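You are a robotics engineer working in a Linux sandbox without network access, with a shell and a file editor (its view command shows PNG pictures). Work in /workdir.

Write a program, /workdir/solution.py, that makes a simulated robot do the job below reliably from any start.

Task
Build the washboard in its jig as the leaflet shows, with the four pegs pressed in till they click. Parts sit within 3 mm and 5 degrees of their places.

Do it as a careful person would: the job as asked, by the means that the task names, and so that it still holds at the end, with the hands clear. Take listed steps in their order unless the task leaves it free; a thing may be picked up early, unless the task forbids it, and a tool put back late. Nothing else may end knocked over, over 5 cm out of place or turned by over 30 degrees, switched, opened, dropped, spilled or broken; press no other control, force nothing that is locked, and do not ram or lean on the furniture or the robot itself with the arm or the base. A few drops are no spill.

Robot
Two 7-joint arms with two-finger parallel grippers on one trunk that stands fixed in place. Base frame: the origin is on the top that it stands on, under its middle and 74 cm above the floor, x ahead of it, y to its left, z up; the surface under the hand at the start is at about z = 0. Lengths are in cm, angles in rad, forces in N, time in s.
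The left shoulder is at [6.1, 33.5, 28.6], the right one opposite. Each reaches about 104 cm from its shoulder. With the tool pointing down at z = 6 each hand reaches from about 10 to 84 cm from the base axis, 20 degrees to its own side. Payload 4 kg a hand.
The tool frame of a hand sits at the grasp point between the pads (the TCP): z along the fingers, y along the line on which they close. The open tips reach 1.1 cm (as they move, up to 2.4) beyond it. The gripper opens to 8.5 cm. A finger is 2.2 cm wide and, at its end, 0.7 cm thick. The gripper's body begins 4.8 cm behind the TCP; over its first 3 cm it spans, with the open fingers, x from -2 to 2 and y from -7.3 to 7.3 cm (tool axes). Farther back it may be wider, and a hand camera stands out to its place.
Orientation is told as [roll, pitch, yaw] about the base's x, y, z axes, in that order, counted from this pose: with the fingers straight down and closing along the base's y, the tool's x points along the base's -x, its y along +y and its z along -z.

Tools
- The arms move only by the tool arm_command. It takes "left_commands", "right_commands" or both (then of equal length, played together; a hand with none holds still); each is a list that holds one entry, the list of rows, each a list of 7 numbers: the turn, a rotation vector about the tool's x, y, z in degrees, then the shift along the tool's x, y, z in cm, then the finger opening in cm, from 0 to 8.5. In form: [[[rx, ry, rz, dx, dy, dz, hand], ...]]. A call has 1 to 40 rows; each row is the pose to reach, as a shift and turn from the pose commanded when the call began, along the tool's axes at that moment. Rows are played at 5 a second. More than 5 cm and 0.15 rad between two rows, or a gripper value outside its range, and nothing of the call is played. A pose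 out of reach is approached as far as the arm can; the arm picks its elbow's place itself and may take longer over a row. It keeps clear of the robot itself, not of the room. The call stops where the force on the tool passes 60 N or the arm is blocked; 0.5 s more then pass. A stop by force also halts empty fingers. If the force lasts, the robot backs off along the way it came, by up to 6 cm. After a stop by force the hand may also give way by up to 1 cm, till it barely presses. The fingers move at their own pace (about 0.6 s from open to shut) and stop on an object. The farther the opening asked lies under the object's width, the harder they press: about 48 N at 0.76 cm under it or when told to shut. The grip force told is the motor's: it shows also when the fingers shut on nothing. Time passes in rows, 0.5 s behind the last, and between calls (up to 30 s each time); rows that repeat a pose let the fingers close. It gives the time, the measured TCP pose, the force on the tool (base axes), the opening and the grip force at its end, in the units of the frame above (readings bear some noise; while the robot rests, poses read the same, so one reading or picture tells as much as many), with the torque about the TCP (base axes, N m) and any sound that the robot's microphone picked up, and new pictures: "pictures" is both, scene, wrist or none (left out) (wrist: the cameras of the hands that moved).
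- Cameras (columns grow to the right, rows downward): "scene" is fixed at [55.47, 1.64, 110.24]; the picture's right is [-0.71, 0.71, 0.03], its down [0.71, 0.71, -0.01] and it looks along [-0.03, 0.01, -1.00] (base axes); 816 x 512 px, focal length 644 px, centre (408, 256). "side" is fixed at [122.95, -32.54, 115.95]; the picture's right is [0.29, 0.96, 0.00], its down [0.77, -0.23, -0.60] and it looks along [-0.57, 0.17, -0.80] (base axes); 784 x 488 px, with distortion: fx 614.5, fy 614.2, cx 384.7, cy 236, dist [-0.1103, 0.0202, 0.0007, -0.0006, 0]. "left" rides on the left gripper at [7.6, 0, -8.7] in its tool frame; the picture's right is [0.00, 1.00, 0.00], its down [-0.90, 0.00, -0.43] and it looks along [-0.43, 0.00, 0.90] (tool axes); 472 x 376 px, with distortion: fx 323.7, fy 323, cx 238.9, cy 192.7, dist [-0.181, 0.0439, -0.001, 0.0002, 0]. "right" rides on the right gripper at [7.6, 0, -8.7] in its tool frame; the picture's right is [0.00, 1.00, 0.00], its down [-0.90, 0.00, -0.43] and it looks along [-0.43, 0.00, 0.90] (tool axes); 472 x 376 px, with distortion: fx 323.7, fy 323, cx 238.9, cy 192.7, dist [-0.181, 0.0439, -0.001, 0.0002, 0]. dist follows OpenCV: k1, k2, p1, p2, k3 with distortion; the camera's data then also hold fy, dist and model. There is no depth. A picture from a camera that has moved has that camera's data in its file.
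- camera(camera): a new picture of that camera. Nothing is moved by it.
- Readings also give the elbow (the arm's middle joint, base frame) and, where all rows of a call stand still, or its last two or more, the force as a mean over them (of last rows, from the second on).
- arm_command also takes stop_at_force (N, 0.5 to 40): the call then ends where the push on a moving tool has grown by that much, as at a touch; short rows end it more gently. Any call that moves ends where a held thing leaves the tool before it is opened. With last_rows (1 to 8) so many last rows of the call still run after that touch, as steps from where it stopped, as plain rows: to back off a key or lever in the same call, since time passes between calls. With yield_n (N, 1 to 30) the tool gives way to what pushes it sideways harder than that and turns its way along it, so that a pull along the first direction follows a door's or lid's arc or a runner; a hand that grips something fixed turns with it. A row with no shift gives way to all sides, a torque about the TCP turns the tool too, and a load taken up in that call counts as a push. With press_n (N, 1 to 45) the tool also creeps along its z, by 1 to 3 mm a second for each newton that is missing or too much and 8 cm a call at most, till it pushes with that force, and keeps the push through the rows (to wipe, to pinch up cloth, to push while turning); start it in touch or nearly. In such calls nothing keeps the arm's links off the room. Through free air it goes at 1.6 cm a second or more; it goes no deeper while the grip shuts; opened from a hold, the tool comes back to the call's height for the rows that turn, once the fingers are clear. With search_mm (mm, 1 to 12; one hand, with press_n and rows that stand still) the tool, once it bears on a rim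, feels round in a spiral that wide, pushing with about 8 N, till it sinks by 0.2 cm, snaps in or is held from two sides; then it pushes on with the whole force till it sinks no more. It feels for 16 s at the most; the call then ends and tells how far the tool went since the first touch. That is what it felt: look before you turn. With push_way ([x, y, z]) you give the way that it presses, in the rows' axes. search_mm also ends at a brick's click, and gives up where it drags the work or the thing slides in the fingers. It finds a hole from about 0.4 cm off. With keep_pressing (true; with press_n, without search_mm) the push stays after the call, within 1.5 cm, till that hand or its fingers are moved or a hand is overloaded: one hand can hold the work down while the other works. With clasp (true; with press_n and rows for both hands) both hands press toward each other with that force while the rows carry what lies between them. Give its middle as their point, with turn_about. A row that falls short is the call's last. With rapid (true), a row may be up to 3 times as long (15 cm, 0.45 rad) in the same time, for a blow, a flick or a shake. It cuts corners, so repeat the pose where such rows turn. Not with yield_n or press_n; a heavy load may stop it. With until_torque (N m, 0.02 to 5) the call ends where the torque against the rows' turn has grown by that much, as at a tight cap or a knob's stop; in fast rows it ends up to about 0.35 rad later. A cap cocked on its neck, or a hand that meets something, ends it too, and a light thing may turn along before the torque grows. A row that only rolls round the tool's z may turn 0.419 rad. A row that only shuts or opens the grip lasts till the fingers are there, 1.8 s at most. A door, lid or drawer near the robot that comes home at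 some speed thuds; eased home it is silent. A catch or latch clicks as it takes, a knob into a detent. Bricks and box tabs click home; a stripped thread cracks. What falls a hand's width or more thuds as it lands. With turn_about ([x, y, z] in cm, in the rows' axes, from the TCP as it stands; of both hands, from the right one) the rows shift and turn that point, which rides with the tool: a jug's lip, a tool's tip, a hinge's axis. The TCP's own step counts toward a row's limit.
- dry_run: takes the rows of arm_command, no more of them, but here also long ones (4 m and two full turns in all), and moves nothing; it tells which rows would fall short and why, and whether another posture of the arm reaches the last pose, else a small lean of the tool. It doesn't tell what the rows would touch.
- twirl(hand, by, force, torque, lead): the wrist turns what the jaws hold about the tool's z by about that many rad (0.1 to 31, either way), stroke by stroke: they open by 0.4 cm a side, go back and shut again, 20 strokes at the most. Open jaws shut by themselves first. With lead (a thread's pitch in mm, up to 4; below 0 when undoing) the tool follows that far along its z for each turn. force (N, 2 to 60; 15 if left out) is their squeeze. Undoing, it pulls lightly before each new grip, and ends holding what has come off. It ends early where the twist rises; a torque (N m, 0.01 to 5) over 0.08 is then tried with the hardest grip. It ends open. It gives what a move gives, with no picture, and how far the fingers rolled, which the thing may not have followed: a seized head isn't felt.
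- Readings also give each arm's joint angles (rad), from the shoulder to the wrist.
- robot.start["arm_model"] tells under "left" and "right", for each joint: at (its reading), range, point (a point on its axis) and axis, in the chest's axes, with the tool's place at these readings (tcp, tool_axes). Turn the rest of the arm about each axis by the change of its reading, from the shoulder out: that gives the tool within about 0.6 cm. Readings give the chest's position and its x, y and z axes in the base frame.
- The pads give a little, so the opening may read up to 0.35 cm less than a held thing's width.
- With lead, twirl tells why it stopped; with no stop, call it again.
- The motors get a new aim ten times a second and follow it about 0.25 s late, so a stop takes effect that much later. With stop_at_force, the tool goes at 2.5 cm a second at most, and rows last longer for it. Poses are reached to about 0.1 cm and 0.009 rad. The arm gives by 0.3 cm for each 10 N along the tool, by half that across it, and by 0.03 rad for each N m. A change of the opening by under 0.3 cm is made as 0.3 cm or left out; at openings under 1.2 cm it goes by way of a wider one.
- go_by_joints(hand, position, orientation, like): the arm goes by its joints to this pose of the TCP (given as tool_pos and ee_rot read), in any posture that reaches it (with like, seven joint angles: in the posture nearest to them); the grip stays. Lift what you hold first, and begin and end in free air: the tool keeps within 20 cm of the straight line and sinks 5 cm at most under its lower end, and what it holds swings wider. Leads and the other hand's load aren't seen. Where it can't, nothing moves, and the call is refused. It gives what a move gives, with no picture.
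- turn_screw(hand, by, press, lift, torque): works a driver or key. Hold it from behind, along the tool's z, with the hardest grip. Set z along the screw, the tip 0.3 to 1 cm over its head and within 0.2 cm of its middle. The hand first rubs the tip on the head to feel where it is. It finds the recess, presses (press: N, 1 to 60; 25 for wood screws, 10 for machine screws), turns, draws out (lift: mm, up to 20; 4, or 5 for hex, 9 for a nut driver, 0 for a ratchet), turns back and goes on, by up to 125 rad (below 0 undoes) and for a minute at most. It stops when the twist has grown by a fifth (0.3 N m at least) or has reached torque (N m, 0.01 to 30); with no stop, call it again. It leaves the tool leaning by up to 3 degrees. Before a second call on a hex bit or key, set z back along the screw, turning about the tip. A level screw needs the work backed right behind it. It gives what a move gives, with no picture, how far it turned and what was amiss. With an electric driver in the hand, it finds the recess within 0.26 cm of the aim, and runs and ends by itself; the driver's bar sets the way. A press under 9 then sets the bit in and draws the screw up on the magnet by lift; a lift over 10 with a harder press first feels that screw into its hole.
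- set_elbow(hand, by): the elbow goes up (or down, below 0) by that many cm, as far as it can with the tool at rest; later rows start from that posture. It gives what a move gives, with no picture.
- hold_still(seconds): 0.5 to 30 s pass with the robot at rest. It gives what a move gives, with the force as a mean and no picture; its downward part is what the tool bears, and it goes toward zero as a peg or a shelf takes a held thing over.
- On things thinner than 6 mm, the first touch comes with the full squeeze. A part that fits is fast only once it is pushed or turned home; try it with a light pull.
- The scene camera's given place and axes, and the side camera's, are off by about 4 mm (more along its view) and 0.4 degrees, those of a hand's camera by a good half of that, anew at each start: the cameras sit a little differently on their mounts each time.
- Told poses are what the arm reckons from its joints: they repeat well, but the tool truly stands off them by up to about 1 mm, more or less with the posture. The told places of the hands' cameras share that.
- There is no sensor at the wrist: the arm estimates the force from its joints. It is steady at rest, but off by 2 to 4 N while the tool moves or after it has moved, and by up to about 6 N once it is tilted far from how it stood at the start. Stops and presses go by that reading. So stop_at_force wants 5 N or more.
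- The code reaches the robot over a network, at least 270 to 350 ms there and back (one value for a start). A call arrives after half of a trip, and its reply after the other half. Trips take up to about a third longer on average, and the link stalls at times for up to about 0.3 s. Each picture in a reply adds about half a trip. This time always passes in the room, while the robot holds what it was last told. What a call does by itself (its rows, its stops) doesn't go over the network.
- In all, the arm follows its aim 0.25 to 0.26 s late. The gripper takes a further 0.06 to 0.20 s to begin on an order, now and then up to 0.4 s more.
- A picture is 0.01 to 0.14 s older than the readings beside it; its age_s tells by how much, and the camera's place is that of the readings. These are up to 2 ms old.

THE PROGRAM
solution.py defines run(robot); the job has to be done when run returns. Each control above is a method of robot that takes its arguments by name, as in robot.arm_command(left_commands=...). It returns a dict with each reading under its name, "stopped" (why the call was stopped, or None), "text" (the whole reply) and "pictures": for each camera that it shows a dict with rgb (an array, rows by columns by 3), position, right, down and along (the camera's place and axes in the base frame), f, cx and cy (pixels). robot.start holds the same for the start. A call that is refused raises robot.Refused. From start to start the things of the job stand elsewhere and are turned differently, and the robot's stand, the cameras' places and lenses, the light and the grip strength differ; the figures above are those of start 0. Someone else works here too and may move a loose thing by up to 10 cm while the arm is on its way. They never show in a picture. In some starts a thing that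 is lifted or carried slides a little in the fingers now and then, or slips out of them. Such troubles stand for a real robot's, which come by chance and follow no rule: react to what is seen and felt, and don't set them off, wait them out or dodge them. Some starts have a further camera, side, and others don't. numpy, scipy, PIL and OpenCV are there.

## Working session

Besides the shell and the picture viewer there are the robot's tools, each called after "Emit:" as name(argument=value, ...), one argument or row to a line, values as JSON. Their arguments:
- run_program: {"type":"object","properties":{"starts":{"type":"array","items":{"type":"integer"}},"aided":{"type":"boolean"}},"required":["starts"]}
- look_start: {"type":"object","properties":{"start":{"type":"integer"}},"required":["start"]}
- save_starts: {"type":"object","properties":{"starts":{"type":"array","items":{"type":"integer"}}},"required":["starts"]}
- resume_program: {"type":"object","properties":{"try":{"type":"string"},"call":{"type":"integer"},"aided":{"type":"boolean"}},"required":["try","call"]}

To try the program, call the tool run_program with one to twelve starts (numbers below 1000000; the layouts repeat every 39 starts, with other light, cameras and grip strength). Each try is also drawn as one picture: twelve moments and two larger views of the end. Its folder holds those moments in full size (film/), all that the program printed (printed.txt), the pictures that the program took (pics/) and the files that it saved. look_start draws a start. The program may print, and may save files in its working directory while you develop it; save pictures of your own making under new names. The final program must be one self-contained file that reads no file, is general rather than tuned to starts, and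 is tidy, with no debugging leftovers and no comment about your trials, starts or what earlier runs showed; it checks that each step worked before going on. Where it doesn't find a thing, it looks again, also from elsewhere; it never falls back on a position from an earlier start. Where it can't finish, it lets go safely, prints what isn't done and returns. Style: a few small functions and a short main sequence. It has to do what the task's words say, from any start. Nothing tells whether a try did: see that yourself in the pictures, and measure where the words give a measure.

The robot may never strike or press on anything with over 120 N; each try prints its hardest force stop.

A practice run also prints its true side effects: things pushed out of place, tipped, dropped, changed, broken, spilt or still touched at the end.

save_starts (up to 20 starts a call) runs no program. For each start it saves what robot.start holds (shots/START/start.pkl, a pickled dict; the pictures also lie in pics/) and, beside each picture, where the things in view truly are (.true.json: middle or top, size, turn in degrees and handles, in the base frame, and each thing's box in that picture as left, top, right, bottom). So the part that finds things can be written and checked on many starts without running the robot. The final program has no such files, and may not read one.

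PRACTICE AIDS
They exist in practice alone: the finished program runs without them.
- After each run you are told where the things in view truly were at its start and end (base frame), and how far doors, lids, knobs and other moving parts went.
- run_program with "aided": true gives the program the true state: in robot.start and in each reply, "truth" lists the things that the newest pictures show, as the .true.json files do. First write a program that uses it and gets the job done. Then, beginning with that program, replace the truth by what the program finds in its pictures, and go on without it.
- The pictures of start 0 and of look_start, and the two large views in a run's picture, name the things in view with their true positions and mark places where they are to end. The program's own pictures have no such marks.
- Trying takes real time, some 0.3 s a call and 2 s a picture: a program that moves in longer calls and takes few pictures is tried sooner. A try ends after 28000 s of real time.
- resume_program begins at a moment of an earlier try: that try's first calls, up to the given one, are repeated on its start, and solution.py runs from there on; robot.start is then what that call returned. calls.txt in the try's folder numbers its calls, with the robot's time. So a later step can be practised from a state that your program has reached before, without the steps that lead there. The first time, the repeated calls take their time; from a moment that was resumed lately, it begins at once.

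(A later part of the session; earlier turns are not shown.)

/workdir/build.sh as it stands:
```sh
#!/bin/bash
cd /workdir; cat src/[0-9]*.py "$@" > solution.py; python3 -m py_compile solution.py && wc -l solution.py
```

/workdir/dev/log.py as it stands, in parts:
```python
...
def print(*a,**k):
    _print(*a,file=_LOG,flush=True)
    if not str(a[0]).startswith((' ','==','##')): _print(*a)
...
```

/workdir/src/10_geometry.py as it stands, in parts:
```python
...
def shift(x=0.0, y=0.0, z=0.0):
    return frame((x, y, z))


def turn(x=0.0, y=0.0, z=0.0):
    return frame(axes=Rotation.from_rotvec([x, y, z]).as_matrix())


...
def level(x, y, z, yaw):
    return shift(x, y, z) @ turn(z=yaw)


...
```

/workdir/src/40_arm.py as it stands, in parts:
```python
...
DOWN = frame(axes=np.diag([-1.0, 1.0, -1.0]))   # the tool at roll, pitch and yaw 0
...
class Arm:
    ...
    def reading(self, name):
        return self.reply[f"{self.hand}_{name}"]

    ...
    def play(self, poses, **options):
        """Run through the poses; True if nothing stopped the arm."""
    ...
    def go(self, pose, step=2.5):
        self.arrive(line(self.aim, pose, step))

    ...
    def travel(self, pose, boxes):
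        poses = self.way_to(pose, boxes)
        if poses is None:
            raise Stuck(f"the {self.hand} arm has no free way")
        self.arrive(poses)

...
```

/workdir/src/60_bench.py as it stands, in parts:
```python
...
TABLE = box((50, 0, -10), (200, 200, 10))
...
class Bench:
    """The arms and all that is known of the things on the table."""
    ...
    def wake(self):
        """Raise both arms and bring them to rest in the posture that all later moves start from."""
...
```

View /workdir/v/a.png

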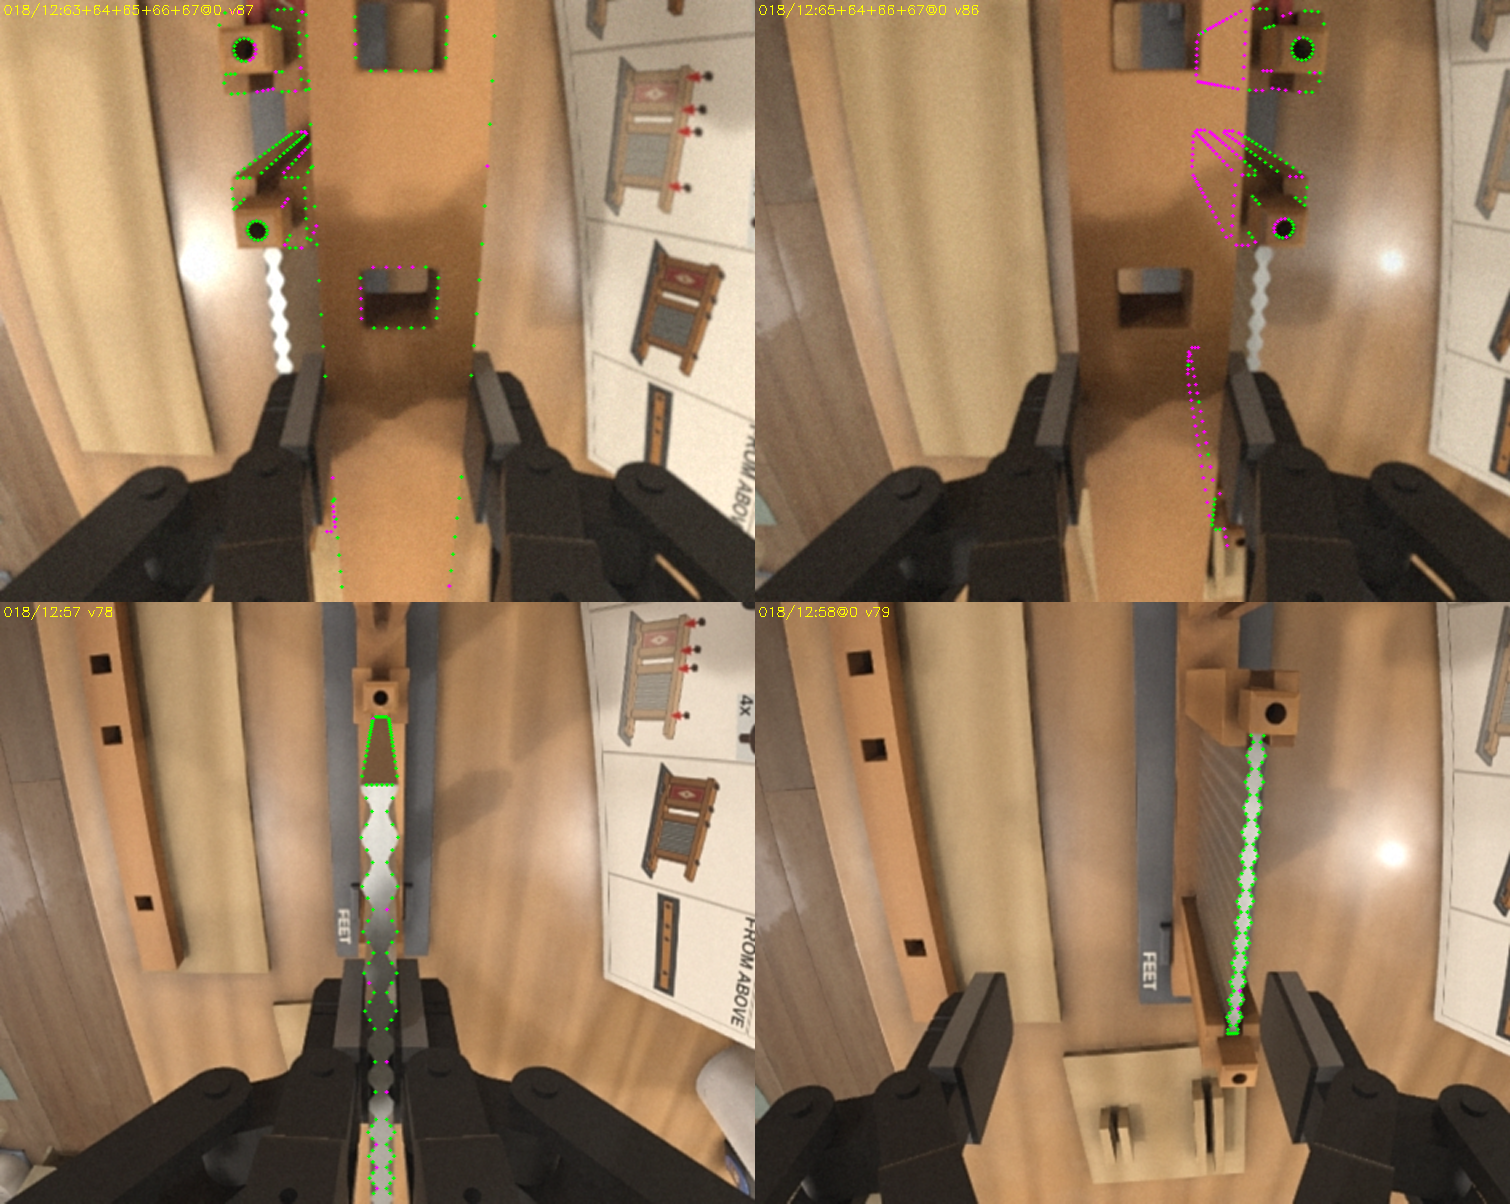

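```bash
cd /workdir && grep -h " jig " runs/018_start*/log.txt | cut -c1-150; grep -c "stopped\|push on" runs/018_start*/log.txt; grep -h "stop_at_force': 1[28]} [a-z]" runs/018_start*/log.txt | cut -c1-260 | head; python3 -c "
import json;d=json.load(open('shots/17/pics/000_scene.true.json')) if __import__('os').path.exists('shots/17/pics/000_scene.true.json') else None
print(str(d)[:700])"; ls shots/17 shots/17/pics; python3 showfit.py 1.6 0 018/13:6 018/0:6
```

```text
  STOCK jig False [41.91 -5.00 0.00 | -0.0 0.0 134.9]
    fit#6 jig  views [16, 17] sup 0.53 -> [41.88 -5.03 0.00 | -0.0 0.0 134.9] delta [-0.00 0.04 -0.00 | 0.0 0.0 -0.1]
  STOCK jig False [45.92 -3.01 -0.00 | -0.0 -0.0 90.0]
    fit#6 jig  views [16, 17] sup 0.59 -> [45.97 -3.01 -0.00 | -0.0 -0.0 89.8] delta [-0.00 -0.05 -0.00 | 0.0 0.0 -0.2]
  STOCK jig False [46.04 -3.01 -0.00 | -0.0 -0.0 90.0]
    fit#6 jig  views [16, 17] sup 0.36 -> [46.11 -3.01 -0.01 | -0.0 -0.0 89.5] delta [-0.00 -0.07 -0.00 | -0.0 -0.0 -0.4]
  STOCK jig False [45.98 -3.02 -0.01 | -0.0 -0.0 90.0]
    fit#6 jig  views [16, 17] sup 0.59 -> [45.95 -3.02 -0.01 | -0.0 -0.0 89.9] delta [-0.00 0.03 -0.00 | 0.0 -0.0 -0.1]
  STOCK jig False [45.92 -3.03 -0.01 | -0.0 -0.0 89.9]
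    fit#6 jig  views [16, 17] sup 0.57 -> [45.92 -3.03 -0.01 | -0.0 -0.0 89.9] delta [-0.00 0.00 -0.00 | 0.0 -0.0 0.0]
  STOCK jig False [45.90 -3.00 0.00 | -0.0 -0.0 89.9]
    fit#6 jig  views [16, 17] sup 0.56 -> [46.02 -3.00 0.00 | -0.0 -0.0 90.0] delta [0.00 -0.12 -0.00 | 0.0 -0.0 0.1]
runs/018_start0/log.txt:4
runs/018_start12/log.txt:0
runs/018_start13/log.txt:0
runs/018_start17/log.txt:0
runs/018_start22/log.txt:0
runs/018_start7/log.txt:0
  t237 r n16 [47.69 -10.71 16.34 | lean 0.3 -0.1 yaw 134.7] err[-0.09 0.01 -1.82|0.0 -0.0 0.3] F[0.6, -0.3, -2.9] gap 2.41/48 q3=-0.3 q7=-1.4 {'stop_at_force': 12} stopped in row 9 (right hand): the force on the tool changed by as much as was asked; the comman
  t252 r n16 [47.73 -10.72 16.37 | lean 0.3 0.0 yaw 135.2] err[-0.06 -0.01 -1.86|0.1 -0.3 -0.2] F[0.3, -1.6, -4.0] gap 2.41/48 q3=-0.3 q7=-1.4 {'stop_at_force': 12} stopped in row 9 (right hand): the force on the tool changed by as much as was asked; the comma
  t266 r n16 [47.74 -10.67 16.34 | lean -0.0 0.2 yaw 135.2] err[0.04 -0.02 -1.80|-0.2 0.0 -0.2] F[0.0, -0.2, -2.7] gap 2.41/48 q3=-0.3 q7=-1.4 {'stop_at_force': 12} stopped in row 9 (right hand): the force on the tool changed by as much as was asked; the comma
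  t280 r n16 [47.90 -10.87 16.51 | lean 0.2 0.0 yaw 135.2] err[-0.00 -0.02 -1.98|0.1 -0.0 -0.2] F[-1.0, -0.6, -0.6] gap 2.41/47 q3=-0.3 q7=-1.4 {'stop_at_force': 12} stopped in row 8 (right hand): the force on the tool changed by as much as was asked; the comm
{'time_s': 0.0, 'things': [{'name': 'washboard jig', 'centre': [46.0, -3.0, 1.0], 'size': [38.0, 8.0, 2.0], 'yaw': 90.0, 'tilt': 0, 'foot_top_z': [0.0, 2.0], 'box': [346, 214, 583, 315]}, {'name': 'washboard leg', 'centre': [65.3, -4.2, 1.8], 'size': [34.0, 3.2, 2.0], 'yaw': 87.0, 'tilt': 0, 'foot_top_z': [0.8, 2.8], 'box': [320, 330, 539, 418]}, {'name': 'washboard leg', 'centre': [58.7, -3.8, 1.8], 'size': [34.0, 3.2, 2.0], 'yaw': 87.0, 'tilt': 0, 'foot_top_z': [0.8, 2.8], 'box': [335, 291, 550, 377]}, {'name': 'washboard rail', 'centre': [59.1, -36.2, 9.4], 'size': [2.4, 2.4, 16.8], 'yaw': 90.0, 'tilt': 0, 'foot_top_z': [1.0, 17.8], 'box': [212, 247, 252, 292]}, {'name': 'washboard rail',
shots/17:
pics
start.pkl

shots/17/pics:
000_left.json
000_left.png
000_left.true.json
000_right.json
000_right.png
000_right.true.json
000_scene.json
000_scene.png
000_scene.true.json
000_side.json
000_side.png
000_side.true.json
```

View /workdir/v/a.png

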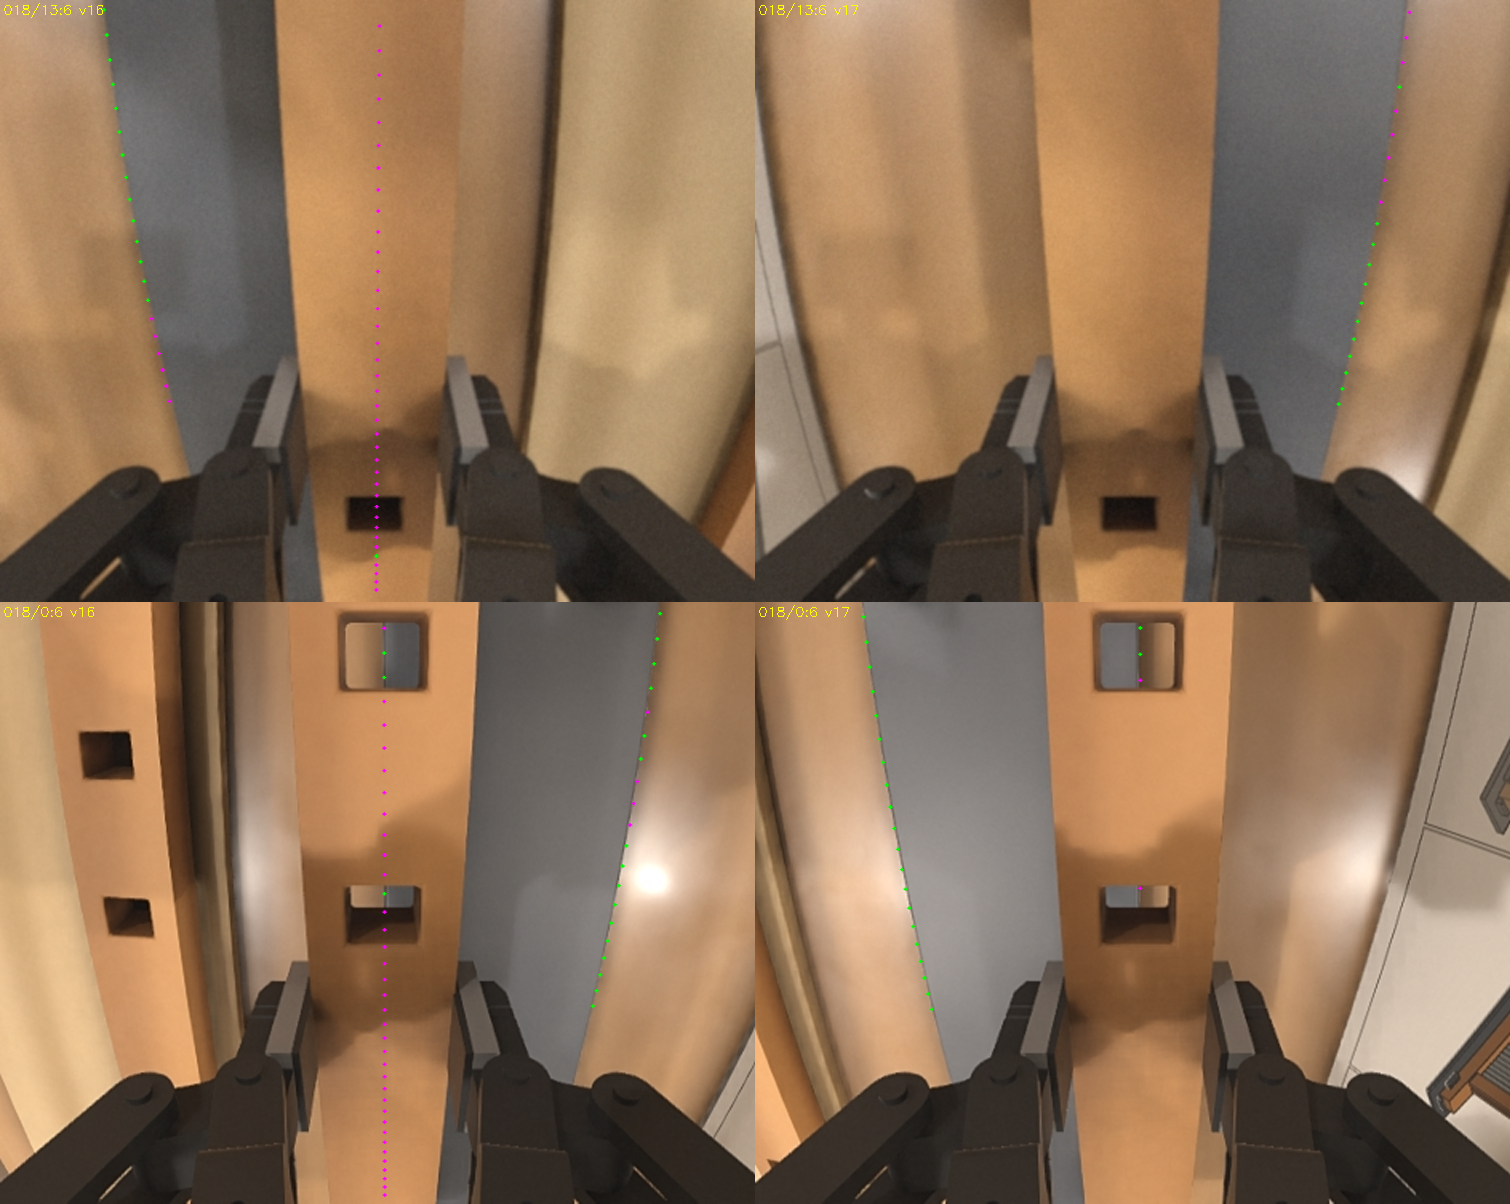

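```bash
cd /workdir && awk '/t20[0-9] r/{p=1} p{print} /t31[0-9] /{exit}' runs/018_start0/log.txt | cut -c1-175 | head -70
```

```text
  t201 r n6 [55.53 -13.05 23.50 | lean -0.0 -0.6 yaw 134.9] err[-0.03 0.06 0.03|0.0 0.1 -0.0] F[0.2, 0.2, -2.7] gap 6.47/0 q3=-0.3 q7=-1.3  
  t204 r n7 [49.94 -18.68 23.56 | lean 0.0 -0.7 yaw 134.9] err[0.01 -0.00 -0.03|0.1 0.1 -0.0] F[0.2, 1.3, -2.5] gap 6.47/0 q3=-0.3 q7=-1.2  
    fit#16 rail  views [29, 30] sup 0.91 -> [52.82 -15.76 9.49 | 0.1 -0.1 134.9] delta [-0.07 -0.10 -0.01 | -0.1 -0.1 -0.1]
== checkpoint 81 ['rail']
#### put_in rail
  t207 r n11 [63.87 -29.88 23.54 | lean -0.1 0.1 yaw 135.9] err[0.02 -0.04 -0.01|-0.2 0.0 0.2] F[-3.3, 0.0, -1.9] gap 6.47/0 q3=-0.2 q7=-0.9  
  t210 r n7 [58.28 -35.65 23.53 | lean 0.0 0.0 yaw 135.9] err[-0.00 -0.01 0.00|-0.1 0.0 0.2] F[0.8, 0.5, -1.4] gap 6.47/0 q3=-0.3 q7=-0.8  
    fit#17 rail BEST views [31, 32] sup 0.91 -> [61.04 -32.78 9.40 | 0.3 -0.1 134.8] delta [-0.00 0.02 -0.00 | 0.1 -0.2 -1.3]
  t213 r n5 [61.06 -32.77 21.48 | lean 0.3 0.3 yaw 135.2] err[-0.02 -0.02 0.05|0.0 -0.2 -0.4] F[-0.5, -1.0, -1.3] gap 3.60/0 q3=-0.3 q7=-0.9  
    fit#18 rail  views [33] sup 0.95 -> [61.03 -32.79 9.40 | 0.3 -0.1 135.3] delta [0.00 0.01 0.00 | -0.0 0.0 0.5]
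  t218 r n18 [61.07 -32.83 14.55 | lean 0.3 0.1 yaw 135.1] err[0.04 -0.00 -0.02|0.1 -0.1 0.2] F[0.5, -0.4, -3.0] gap 3.60/0 q3=-0.2 q7=-0.9 {'stop_at_force': 10} 
  t220 r n3 [61.06 -32.84 14.52 | lean 0.2 0.2 yaw 135.1] err[0.04 0.01 0.01|0.0 -0.1 0.2] F[0.3, -0.9, -2.8] gap 2.41/48 q3=-0.2 q7=-0.9  
    fit#19 rail INHAND  views [34] sup 0.97 -> [61.08 -32.75 9.38 | 0.3 0.3 135.2] delta [-0.12 -0.01 -0.00 | -0.3 0.0 -0.0]
  t223 r n8 [61.07 -32.80 18.61 | lean 0.3 0.1 yaw 135.1] err[0.01 -0.02 -0.08|0.1 -0.1 0.2] F[-0.9, 1.0, -3.9] gap 2.41/47 q3=-0.2 q7=-0.9 {'stop_at_force': 30} 
    fit#20 rail INHAND  views [35] sup 0.96 -> [61.09 -32.76 13.44 | 0.4 0.2 135.2] delta [0.01 -0.00 -0.01 | -0.0 -0.1 -0.0]
  t227 r n15 [44.83 -13.65 21.54 | lean 0.2 -0.1 yaw 135.1] err[-0.02 0.05 -0.03|-0.1 -0.1 -0.2] F[0.3, -1.1, -4.0] gap 2.41/48 q3=-0.3 q7=-1.4  
  t230 r n7 [50.58 -7.99 21.51 | lean 0.2 -0.1 yaw 135.1] err[0.03 -0.02 0.00|-0.1 -0.1 -0.2] F[-1.1, -0.2, -2.7] gap 2.41/48 q3=-0.3 q7=-1.4  
    fit#21 rail INHAND  views [37] sup 0.92 -> [50.65 -7.95 16.41 | -0.1 0.2 135.2] delta [-0.00 0.00 0.01 | 0.0 0.1 -0.0]
    fit#22 leg  views [36, 37] sup 0.76 -> [42.01 -4.99 2.00 | -0.0 -0.0 135.1] delta [-0.00 -0.06 -0.00 | -0.0 -0.0 0.1]
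  t233 r n6 [47.76 -10.70 17.32 | lean 0.2 -0.1 yaw 135.1] err[-0.05 -0.03 -0.00|-0.1 -0.1 -0.1] F[-1.2, -0.6, -1.8] gap 2.41/48 q3=-0.3 q7=-1.4  
    fit#23 rail INHAND  views [38] sup 0.99 -> [47.83 -10.66 12.20 | -0.2 0.1 135.2] delta [0.00 -0.00 -0.00 | 0.0 0.0 -0.0]
  t235 r n2 [47.79 -10.74 16.81 | lean 0.2 -0.2 yaw 135.1] err[0.01 -0.03 0.01|-0.0 0.1 -0.1] F[-0.2, -0.3, -2.7] gap 2.41/47 q3=-0.3 q7=-1.4  
  t237 r n16 [47.69 -10.71 16.34 | lean 0.3 -0.1 yaw 134.7] err[-0.09 0.01 -1.82|0.0 -0.0 0.3] F[0.6, -0.3, -2.9] gap 2.41/48 q3=-0.3 q7=-1.4 {'stop_at_force': 12} stopped in 
    fit#24 rail INHAND  views [39] sup 0.87 -> [47.75 -10.66 11.23 | -0.1 -0.1 134.8] delta [-0.00 -0.00 0.00 | 0.0 -0.1 0.0]
  t240 r n3 [47.77 -10.80 17.55 | lean 0.3 -0.3 yaw 134.6] err[0.12 0.01 -0.04|0.1 0.1 0.1] F[-0.4, -0.6, -3.9] gap 2.41/48 q3=-0.3 q7=-1.4  
  t242 r n6 [45.03 -13.59 21.50 | lean 0.2 -0.2 yaw 135.2] err[0.07 -0.06 0.02|0.1 -0.0 -0.2] F[-0.5, 0.2, -2.5] gap 2.41/48 q3=-0.3 q7=-1.4  
  t244 r n7 [50.62 -7.90 21.50 | lean 0.2 -0.2 yaw 135.2] err[-0.01 -0.04 0.02|0.1 -0.0 -0.2] F[-1.6, 0.0, -3.8] gap 2.41/48 q3=-0.3 q7=-1.4  
    fit#25 rail INHAND  views [41] sup 0.85 -> [50.69 -7.84 16.38 | -0.2 -0.1 135.3] delta [-0.01 0.00 0.01 | 0.1 -0.0 -0.0]
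    fit#26 leg  views [40, 41] sup 0.81 -> [42.01 -5.01 2.00 | 0.0 -0.0 135.1] delta [-0.01 0.01 -0.00 | -0.0 -0.0 0.0]
  t247 r n6 [47.82 -10.83 17.36 | lean 0.2 -0.2 yaw 135.1] err[0.07 0.01 -0.03|0.1 -0.0 -0.1] F[0.5, -1.5, -2.1] gap 2.41/48 q3=-0.3 q7=-1.4  
    fit#27 rail INHAND  views [42] sup 0.92 -> [47.88 -10.79 12.25 | -0.2 -0.2 135.2] delta [0.01 0.00 -0.01 | 0.0 -0.0 0.0]
  t249 r n2 [47.77 -10.72 16.79 | lean 0.2 -0.2 yaw 135.2] err[-0.04 -0.03 0.02|0.1 -0.1 -0.2] F[-1.0, -2.7, -3.2] gap 2.41/48 q3=-0.3 q7=-1.4  
  t252 r n16 [47.73 -10.72 16.37 | lean 0.3 0.0 yaw 135.2] err[-0.06 -0.01 -1.86|0.1 -0.3 -0.2] F[0.3, -1.6, -4.0] gap 2.41/48 q3=-0.3 q7=-1.4 {'stop_at_force': 12} stopped in
    fit#28 rail INHAND  views [43] sup 0.89 -> [47.78 -10.65 11.25 | -0.1 -0.1 135.3] delta [-0.02 -0.00 0.01 | 0.0 0.1 -0.0]
  t254 r n3 [47.79 -10.78 17.51 | lean -0.1 -0.4 yaw 134.6] err[0.08 0.00 0.01|-0.0 0.6 0.6] F[-0.6, -1.0, -3.0] gap 2.41/47 q3=-0.3 q7=-1.4  
  t256 r n6 [50.61 -8.01 21.52 | lean -0.2 -0.4 yaw 134.7] err[0.04 0.04 0.01|0.1 0.4 0.3] F[-1.5, -1.2, -2.3] gap 2.41/48 q3=-0.3 q7=-1.4  
  t258 r n7 [44.94 -13.65 21.54 | lean 0.1 0.1 yaw 135.2] err[0.02 0.04 -0.01|-0.1 -0.1 -0.2] F[1.3, 0.2, -1.8] gap 2.41/48 q3=-0.3 q7=-1.4  
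    fit#29 rail INHAND  views [45] sup 0.92 -> [44.98 -13.58 16.41 | -0.0 0.1 135.2] delta [-0.02 0.00 0.01 | 0.0 0.1 0.0]
    fit#30 leg  views [44, 45] sup 0.80 -> [42.01 -4.98 2.00 | 0.0 -0.0 135.1] delta [0.02 -0.02 -0.00 | 0.0 -0.0 0.0]
  t261 r n6 [47.72 -10.66 17.34 | lean 0.1 0.1 yaw 135.2] err[0.02 -0.01 -0.01|-0.1 -0.1 -0.2] F[-0.4, 1.0, -1.4] gap 2.41/48 q3=-0.3 q7=-1.4  
    fit#31 rail INHAND  views [46] sup 0.85 -> [47.76 -10.61 12.23 | -0.1 0.1 135.3] delta [0.00 0.00 0.00 | -0.0 0.0 -0.0]
  t263 r n2 [47.73 -10.68 16.81 | lean 0.1 0.1 yaw 135.2] err[0.04 -0.00 0.03|-0.1 0.0 -0.2] F[-0.4, 0.2, -0.7] gap 2.41/48 q3=-0.3 q7=-1.4  
  t266 r n16 [47.74 -10.67 16.34 | lean -0.0 0.2 yaw 135.2] err[0.04 -0.02 -1.80|-0.2 0.0 -0.2] F[0.0, -0.2, -2.7] gap 2.41/48 q3=-0.3 q7=-1.4 {'stop_at_force': 12} stopped in
    fit#32 rail INHAND  views [47] sup 0.87 -> [47.75 -10.61 11.19 | -0.0 0.2 135.3] delta [0.01 0.00 -0.01 | 0.0 -0.0 -0.0]
  t268 r n3 [47.71 -10.65 17.59 | lean 0.1 0.1 yaw 135.2] err[-0.04 0.01 -0.04|0.1 0.0 0.0] F[-0.5, -0.8, -4.1] gap 2.41/48 q3=-0.3 q7=-1.4  
  t270 r n6 [50.56 -7.90 21.49 | lean 0.2 -0.0 yaw 134.7] err[-0.06 0.03 0.04|0.0 -0.0 0.3] F[-0.3, -2.1, -2.8] gap 2.41/47 q3=-0.3 q7=-1.4  
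  t273 r n7 [44.92 -13.53 21.48 | lean 0.2 -0.0 yaw 134.7] err[-0.07 -0.00 0.05|0.0 -0.0 0.3] F[1.0, 0.2, -3.7] gap 2.41/48 q3=-0.3 q7=-1.4  
    fit#33 rail INHAND  views [49] sup 0.92 -> [44.96 -13.46 16.33 | -0.2 -0.1 134.8] delta [-0.02 0.00 0.01 | 0.0 0.0 0.0]
    fit#34 leg  views [48, 49] sup 0.83 -> [42.00 -5.00 2.00 | 0.0 -0.0 135.1] delta [-0.00 0.02 -0.00 | 0.0 -0.0 -0.0]
  t275 r n6 [47.88 -10.88 17.31 | lean 0.2 -0.0 yaw 134.7] err[-0.02 0.00 0.03|0.1 -0.0 0.3] F[0.5, -1.0, -1.4] gap 2.41/48 q3=-0.3 q7=-1.4  
    fit#35 rail INHAND  views [50] sup 0.87 -> [47.93 -10.81 12.20 | -0.2 -0.1 134.8] delta [0.01 0.00 -0.01 | 0.0 -0.0 -0.0]
  t277 r n2 [47.92 -10.85 16.83 | lean 0.2 0.0 yaw 135.2] err[-0.00 -0.04 -0.00|0.1 -0.0 -0.2] F[-1.1, -1.0, -1.2] gap 2.41/48 q3=-0.3 q7=-1.4  
  t280 r n16 [47.90 -10.87 16.51 | lean 0.2 0.0 yaw 135.2] err[-0.00 -0.02 -1.98|0.1 -0.0 -0.2] F[-1.0, -0.6, -0.6] gap 2.41/47 q3=-0.3 q7=-1.4 {'stop_at_force': 12} stopped i
    fit#36 rail INHAND  views [51] sup 0.84 -> [47.98 -10.83 11.41 | -0.1 -0.0 135.3] delta [0.01 0.00 -0.01 | -0.0 -0.0 -0.0]
  t281 r n2 [47.87 -10.88 17.48 | lean 0.2 0.0 yaw 135.2] err[-0.01 0.03 0.02|0.0 -0.0 -0.0] F[0.4, -1.0, -2.6] gap 2.41/48 q3=-0.3 q7=-1.4  
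  t283 r n6 [50.64 -7.94 21.56 | lean 0.0 0.0 yaw 134.7] err[0.03 -0.02 -0.05|-0.0 -0.0 0.3] F[-1.4, -1.3, -3.6] gap 2.41/48 q3=-0.3 q7=-1.4  
  t286 r n7 [44.96 -13.65 21.51 | lean -0.1 0.1 yaw 135.1] err[0.05 0.03 0.00|-0.2 0.1 -0.1] F[0.0, -0.4, -2.1] gap 2.41/48 q3=-0.3 q7=-1.4  
    fit#37 rail INHAND  views [53] sup 0.92 -> [45.02 -13.60 16.36 | -0.1 0.2 135.2] delta [-0.01 -0.00 0.01 | 0.0 0.0 -0.0]
    fit#38 leg  views [52, 53] sup 0.82 -> [42.00 -4.99 2.00 | 0.0 -0.0 135.1] delta [0.00 -0.01 -0.00 | 0.0 -0.0 0.0]
  t289 r n6 [47.64 -10.93 17.32 | lean -0.1 0.1 yaw 135.1] err[0.01 0.07 0.01|-0.1 0.1 -0.1] F[0.1, 1.4, -1.7] gap 2.41/47 q3=-0.3 q7=-1.4  
    fit#39 rail INHAND  views [54] sup 0.85 -> [47.69 -10.88 12.18 | -0.1 0.1 135.2] delta [0.01 0.00 -0.01 | -0.0 -0.0 -0.0]
  t291 r n2 [47.69 -10.91 16.79 | lean 0.0 0.0 yaw 135.1] err[0.04 0.02 0.03|-0.0 0.0 -0.1] F[0.5, -1.0, -2.5] gap 2.41/47 q3=-0.3 q7=-1.4  
  t295 r n16 [47.70 -10.79 14.62 | lean 0.2 0.2 yaw 135.1] err[-0.04 -0.07 -0.10|-0.0 -0.3 -0.1] F[-2.1, 0.4, 0.0] gap 2.41/48 q3=-0.3 q7=-1.4 {'stop_at_force': 12} 
  t296 r n3 [47.75 -10.87 14.53 | lean -0.1 -0.1 yaw 135.1] err[0.05 -0.05 -0.01|-0.0 0.2 -0.1] F[-0.1, 0.6, -2.5] gap 3.60/0 q3=-0.3 q7=-1.4  
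  t298 r n4 [47.68 -10.87 20.53 | lean -0.1 -0.1 yaw 135.1] err[0.00 -0.00 -0.01|-0.0 0.2 -0.1] F[0.5, 1.5, -1.0] gap 3.60/0 q3=-0.3 q7=-1.4  
  t300 r n6 [50.46 -8.06 23.52 | lean -0.2 -0.0 yaw 135.1] err[-0.02 0.04 0.00|-0.1 0.1 -0.1] F[-0.5, -1.3, -2.4] gap 6.47/0 q3=-0.3 q7=-1.4  
  t303 r n7 [44.85 -13.69 23.51 | lean 0.3 -0.1 yaw 135.0] err[-0.01 -0.01 0.01|0.3 -0.2 0.1] F[-1.5, -0.1, -3.4] gap 6.47/0 q3=-0.3 q7=-1.4  
    fit#40 rail  views [55, 56] sup 0.93 -> [47.67 -10.70 9.48 | 0.1 -0.0 135.0] delta [-0.04 0.04 -0.02 | 0.0 -0.1 -0.0]
== checkpoint 146 ['rail']
#### put_in rail
```

```bash
cd /workdir && cat dev/probe1.py; ls runs; for r in runs/00[5-9]* runs/01[0-3]*; do echo $r $(wc -l < $r/printed.txt); done; head -c 1500 runs/018_start12/calls.txt
```

```text
def run(robot):
    print(robot.start['text'])
    def row(dx,dy,dz,n=3,**k):
        r=robot.arm_command(left_commands=[[[0,0,0,dx,dy,dz,0]]*n],**k)
        print(r['left_tool_pos'],r['left_ee_rot'],r['left_contact_force'],r['left_ft_torque'],r['stopped'],[l for l in r['text'].split('\n') if 'mean' in l or 'sound' in l])
        return r
    for i in range(10): row(0,0,0.1)
    r=robot.arm_command(left_commands=[[[0,0,0,0,0,0,4.5]]*3]);print(r['text'])
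003_start6
004_start6
005_start13
006_start12
007_start12
008_start12
009_start12
010_start12
011_start12
012_start12
013_start12
013_start6
014_start0
014_start11
014_start17
014_start23
014_start3
014_start5
015_start1
015_start10
015_start13
015_start14
015_start15
015_start16
015_start18
015_start2
015_start4
015_start7
015_start8
015_start9
016_start0
016_start12
016_start7
017_start0
017_start12
017_start7
018_start0
018_start12
018_start13
018_start17
018_start22
018_start7
runs/005_start13 16
runs/006_start12 14
runs/007_start12 25
runs/008_start12 55
runs/009_start12 0
runs/010_start12 31
runs/011_start12 53
runs/012_start12 86
runs/013_start12 132
runs/013_start6 16
1 0.9 s arm_command
2 2.2 s arm_command
3 14.5 s go_by_joints
4 15.8 s arm_command
5 19.9 s go_by_joints
6 21.1 s arm_command
7 22.8 s arm_command
8 23.1 s camera
9 28.1 s arm_command
10 28.4 s camera
11 31.6 s arm_command
12 31.9 s camera
13 36.9 s arm_command
14 37.3 s camera
15 41.6 s arm_command
16 42.0 s camera
17 46.2 s arm_command
18 47.8 s arm_command
19 48.1 s camera
20 53.1 s arm_command
21 53.5 s camera
22 56.6 s arm_command
23 56.9 s camera
24 61.7 s arm_command
25 62.1 s camera
26 66.5 s arm_command
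27 66.8 s camera
28 101.0 s arm_command
29 106.8 s arm_command
30 110.4 s arm_command
31 110.8 s camera
32 113.1 s arm_command
33 113.5 s camera
34 116.0 s arm_command
35 116.3 s camera
36 120.8 s arm_command
37 122.7 s arm_command
38 123.0 s camera
39 125.6 s arm_command
40 126.0 s camera
41 128.8 s arm_command
42 129.1 s camera
43 131.5 s arm_command
44 131.8 s camera
45 133.9 s arm_command
46 134.2 s camera
47 135.6 s arm_command
48 138.6 s arm_command
49 140.4 s arm_command
50 142.1 s arm_command
51 144.1 s arm_command
52 144.4 s camera
53 146.8 s arm_command
54 147.1 s camera
55 153.0 s arm_command
56 156.6 s arm_command
57 160.0 s arm_command
58 160.3 s camera
59 162.7 s arm_command
60 163.1 s camera
61 165.6 s arm_command
62 165.9 s camera
63 170.5 s arm_command
64 172.4 s arm_command
65 172.7 s camera
66 175.5 s arm_command
67 175.8 s camera
68 179.2 s arm_command
69 179.5 s camera
70 181.9 s arm_command
71 182.2 s camera
72 184.4 s arm_command
73 184.8 s came
```

```bash
cd /workdir && cat > dev/probe2.py <<'E'
def run(robot):
    b=Bench(robot);b.wake();a=b.arms[1]
    p=level(46,-3,28,np.pi/2)@DOWN
    a.travel(p,[TABLE]);a.go(p);out=[]
    def rec(tag,T,n=2,**k):
        a.play([T]*n,**k);out.append((tag,T,a.pose,a.reading('joint angles')))
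    for k in list(range(0,14))+list(range(14,-1,-1)): rec('yaw',p@turn(z=np.radians(.1*k)))
    for k in list(range(0,14))+list(range(14,-1,-1)): rec('x',shift(x=.025*k)@p)
    for k in list(range(0,10))+list(range(10,-1,-1)): rec('y',shift(y=.025*k)@p)
    for k in list(range(0,14))+list(range(14,-1,-1)): rec('z',shift(z=-.06*k)@p)
    for k in range(4): rec('stay',p,6)
    import pickle;pickle.dump(out,open('probe.pkl','wb'))
E
./build.sh dev/probe2.py
```

```text
1188 solution.py
```

Emit:
run_program(
  starts=[12],
)

```text
start 12: the program ran to its end; ended at 168 s after 120 calls; force stops 0; side effects: none; picture: runs/019_start12/film.png
truly, at the start (base frame, cm): washboard jig middle [46.0, -3.0, 1.0], turned 90.0 degrees; washboard leg middle [65.5, -0.6, 1.8], turned 90.0 degrees; washboard leg middle [58.9, -0.6, 1.8], turned 90.0 degrees; washboard rail middle [59.1, -36.2, 9.4], turned 90.0 degrees; washboard rail middle [52.7, -36.2, 9.4], turned 90.0 degrees; washboard rail middle [46.3, -36.2, 9.4], turned 90.0 degrees; washboard rail middle [39.9, -36.2, 9.4], turned 90.0 degrees; head board middle [52.3, 29.6, 7.3], turned 95.0 degrees; ribbed panel middle [44.1, 28.9, 7.3], turned 95.0 degrees; peg middle [59.1, -29.4, 2.2], turned 90.0 degrees; peg middle [52.7, -29.4, 2.2], turned 90.0 degrees; peg middle [46.3, -29.4, 2.2], turned 90.0 degrees; peg middle [39.9, -29.4, 2.2], turned 90.0 degrees; washboard leaflet middle [20.3, -3.7, 13.3], turned 102.0 degrees; rail board middle [49.5, -33.0, 1.5], turned 90.0 degrees; leg board middle [62.2, -0.6, 0.4], turned 90.0 degrees
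truly, at the end (base frame, cm): washboard jig middle [46.0, -3.0, 1.0], turned 90.0 degrees; washboard leg middle [65.5, -0.6, 1.8], turned 90.0 degrees; washboard leg middle [58.9, -0.6, 1.8], turned 90.0 degrees; washboard rail middle [59.1, -36.2, 9.4], turned 90.0 degrees; washboard rail middle [52.7, -36.2, 9.4], turned 90.0 degrees; washboard rail middle [46.3, -36.2, 9.4], turned 90.0 degrees; washboard rail middle [39.9, -36.2, 9.4], turned 90.0 degrees; head board middle [52.3, 29.6, 7.3], turned 95.0 degrees; ribbed panel middle [44.1, 28.9, 7.3], turned 95.0 degrees; peg middle [59.1, -29.4, 2.2], turned 90.0 degrees; peg middle [52.7, -29.4, 2.2], turned 90.0 degrees; peg middle [46.3, -29.4, 2.2], turned 90.0 degrees; peg middle [39.9, -29.4, 2.2], turned 90.0 degrees; washboard leaflet middle [20.3, -3.7, 13.3], turned 102.0 degrees; leg board middle [62.2, -0.6, 0.4], turned 90.0 degrees; panel board middle [48.1, 29.2, 1.6], turned 95.0 degrees
```

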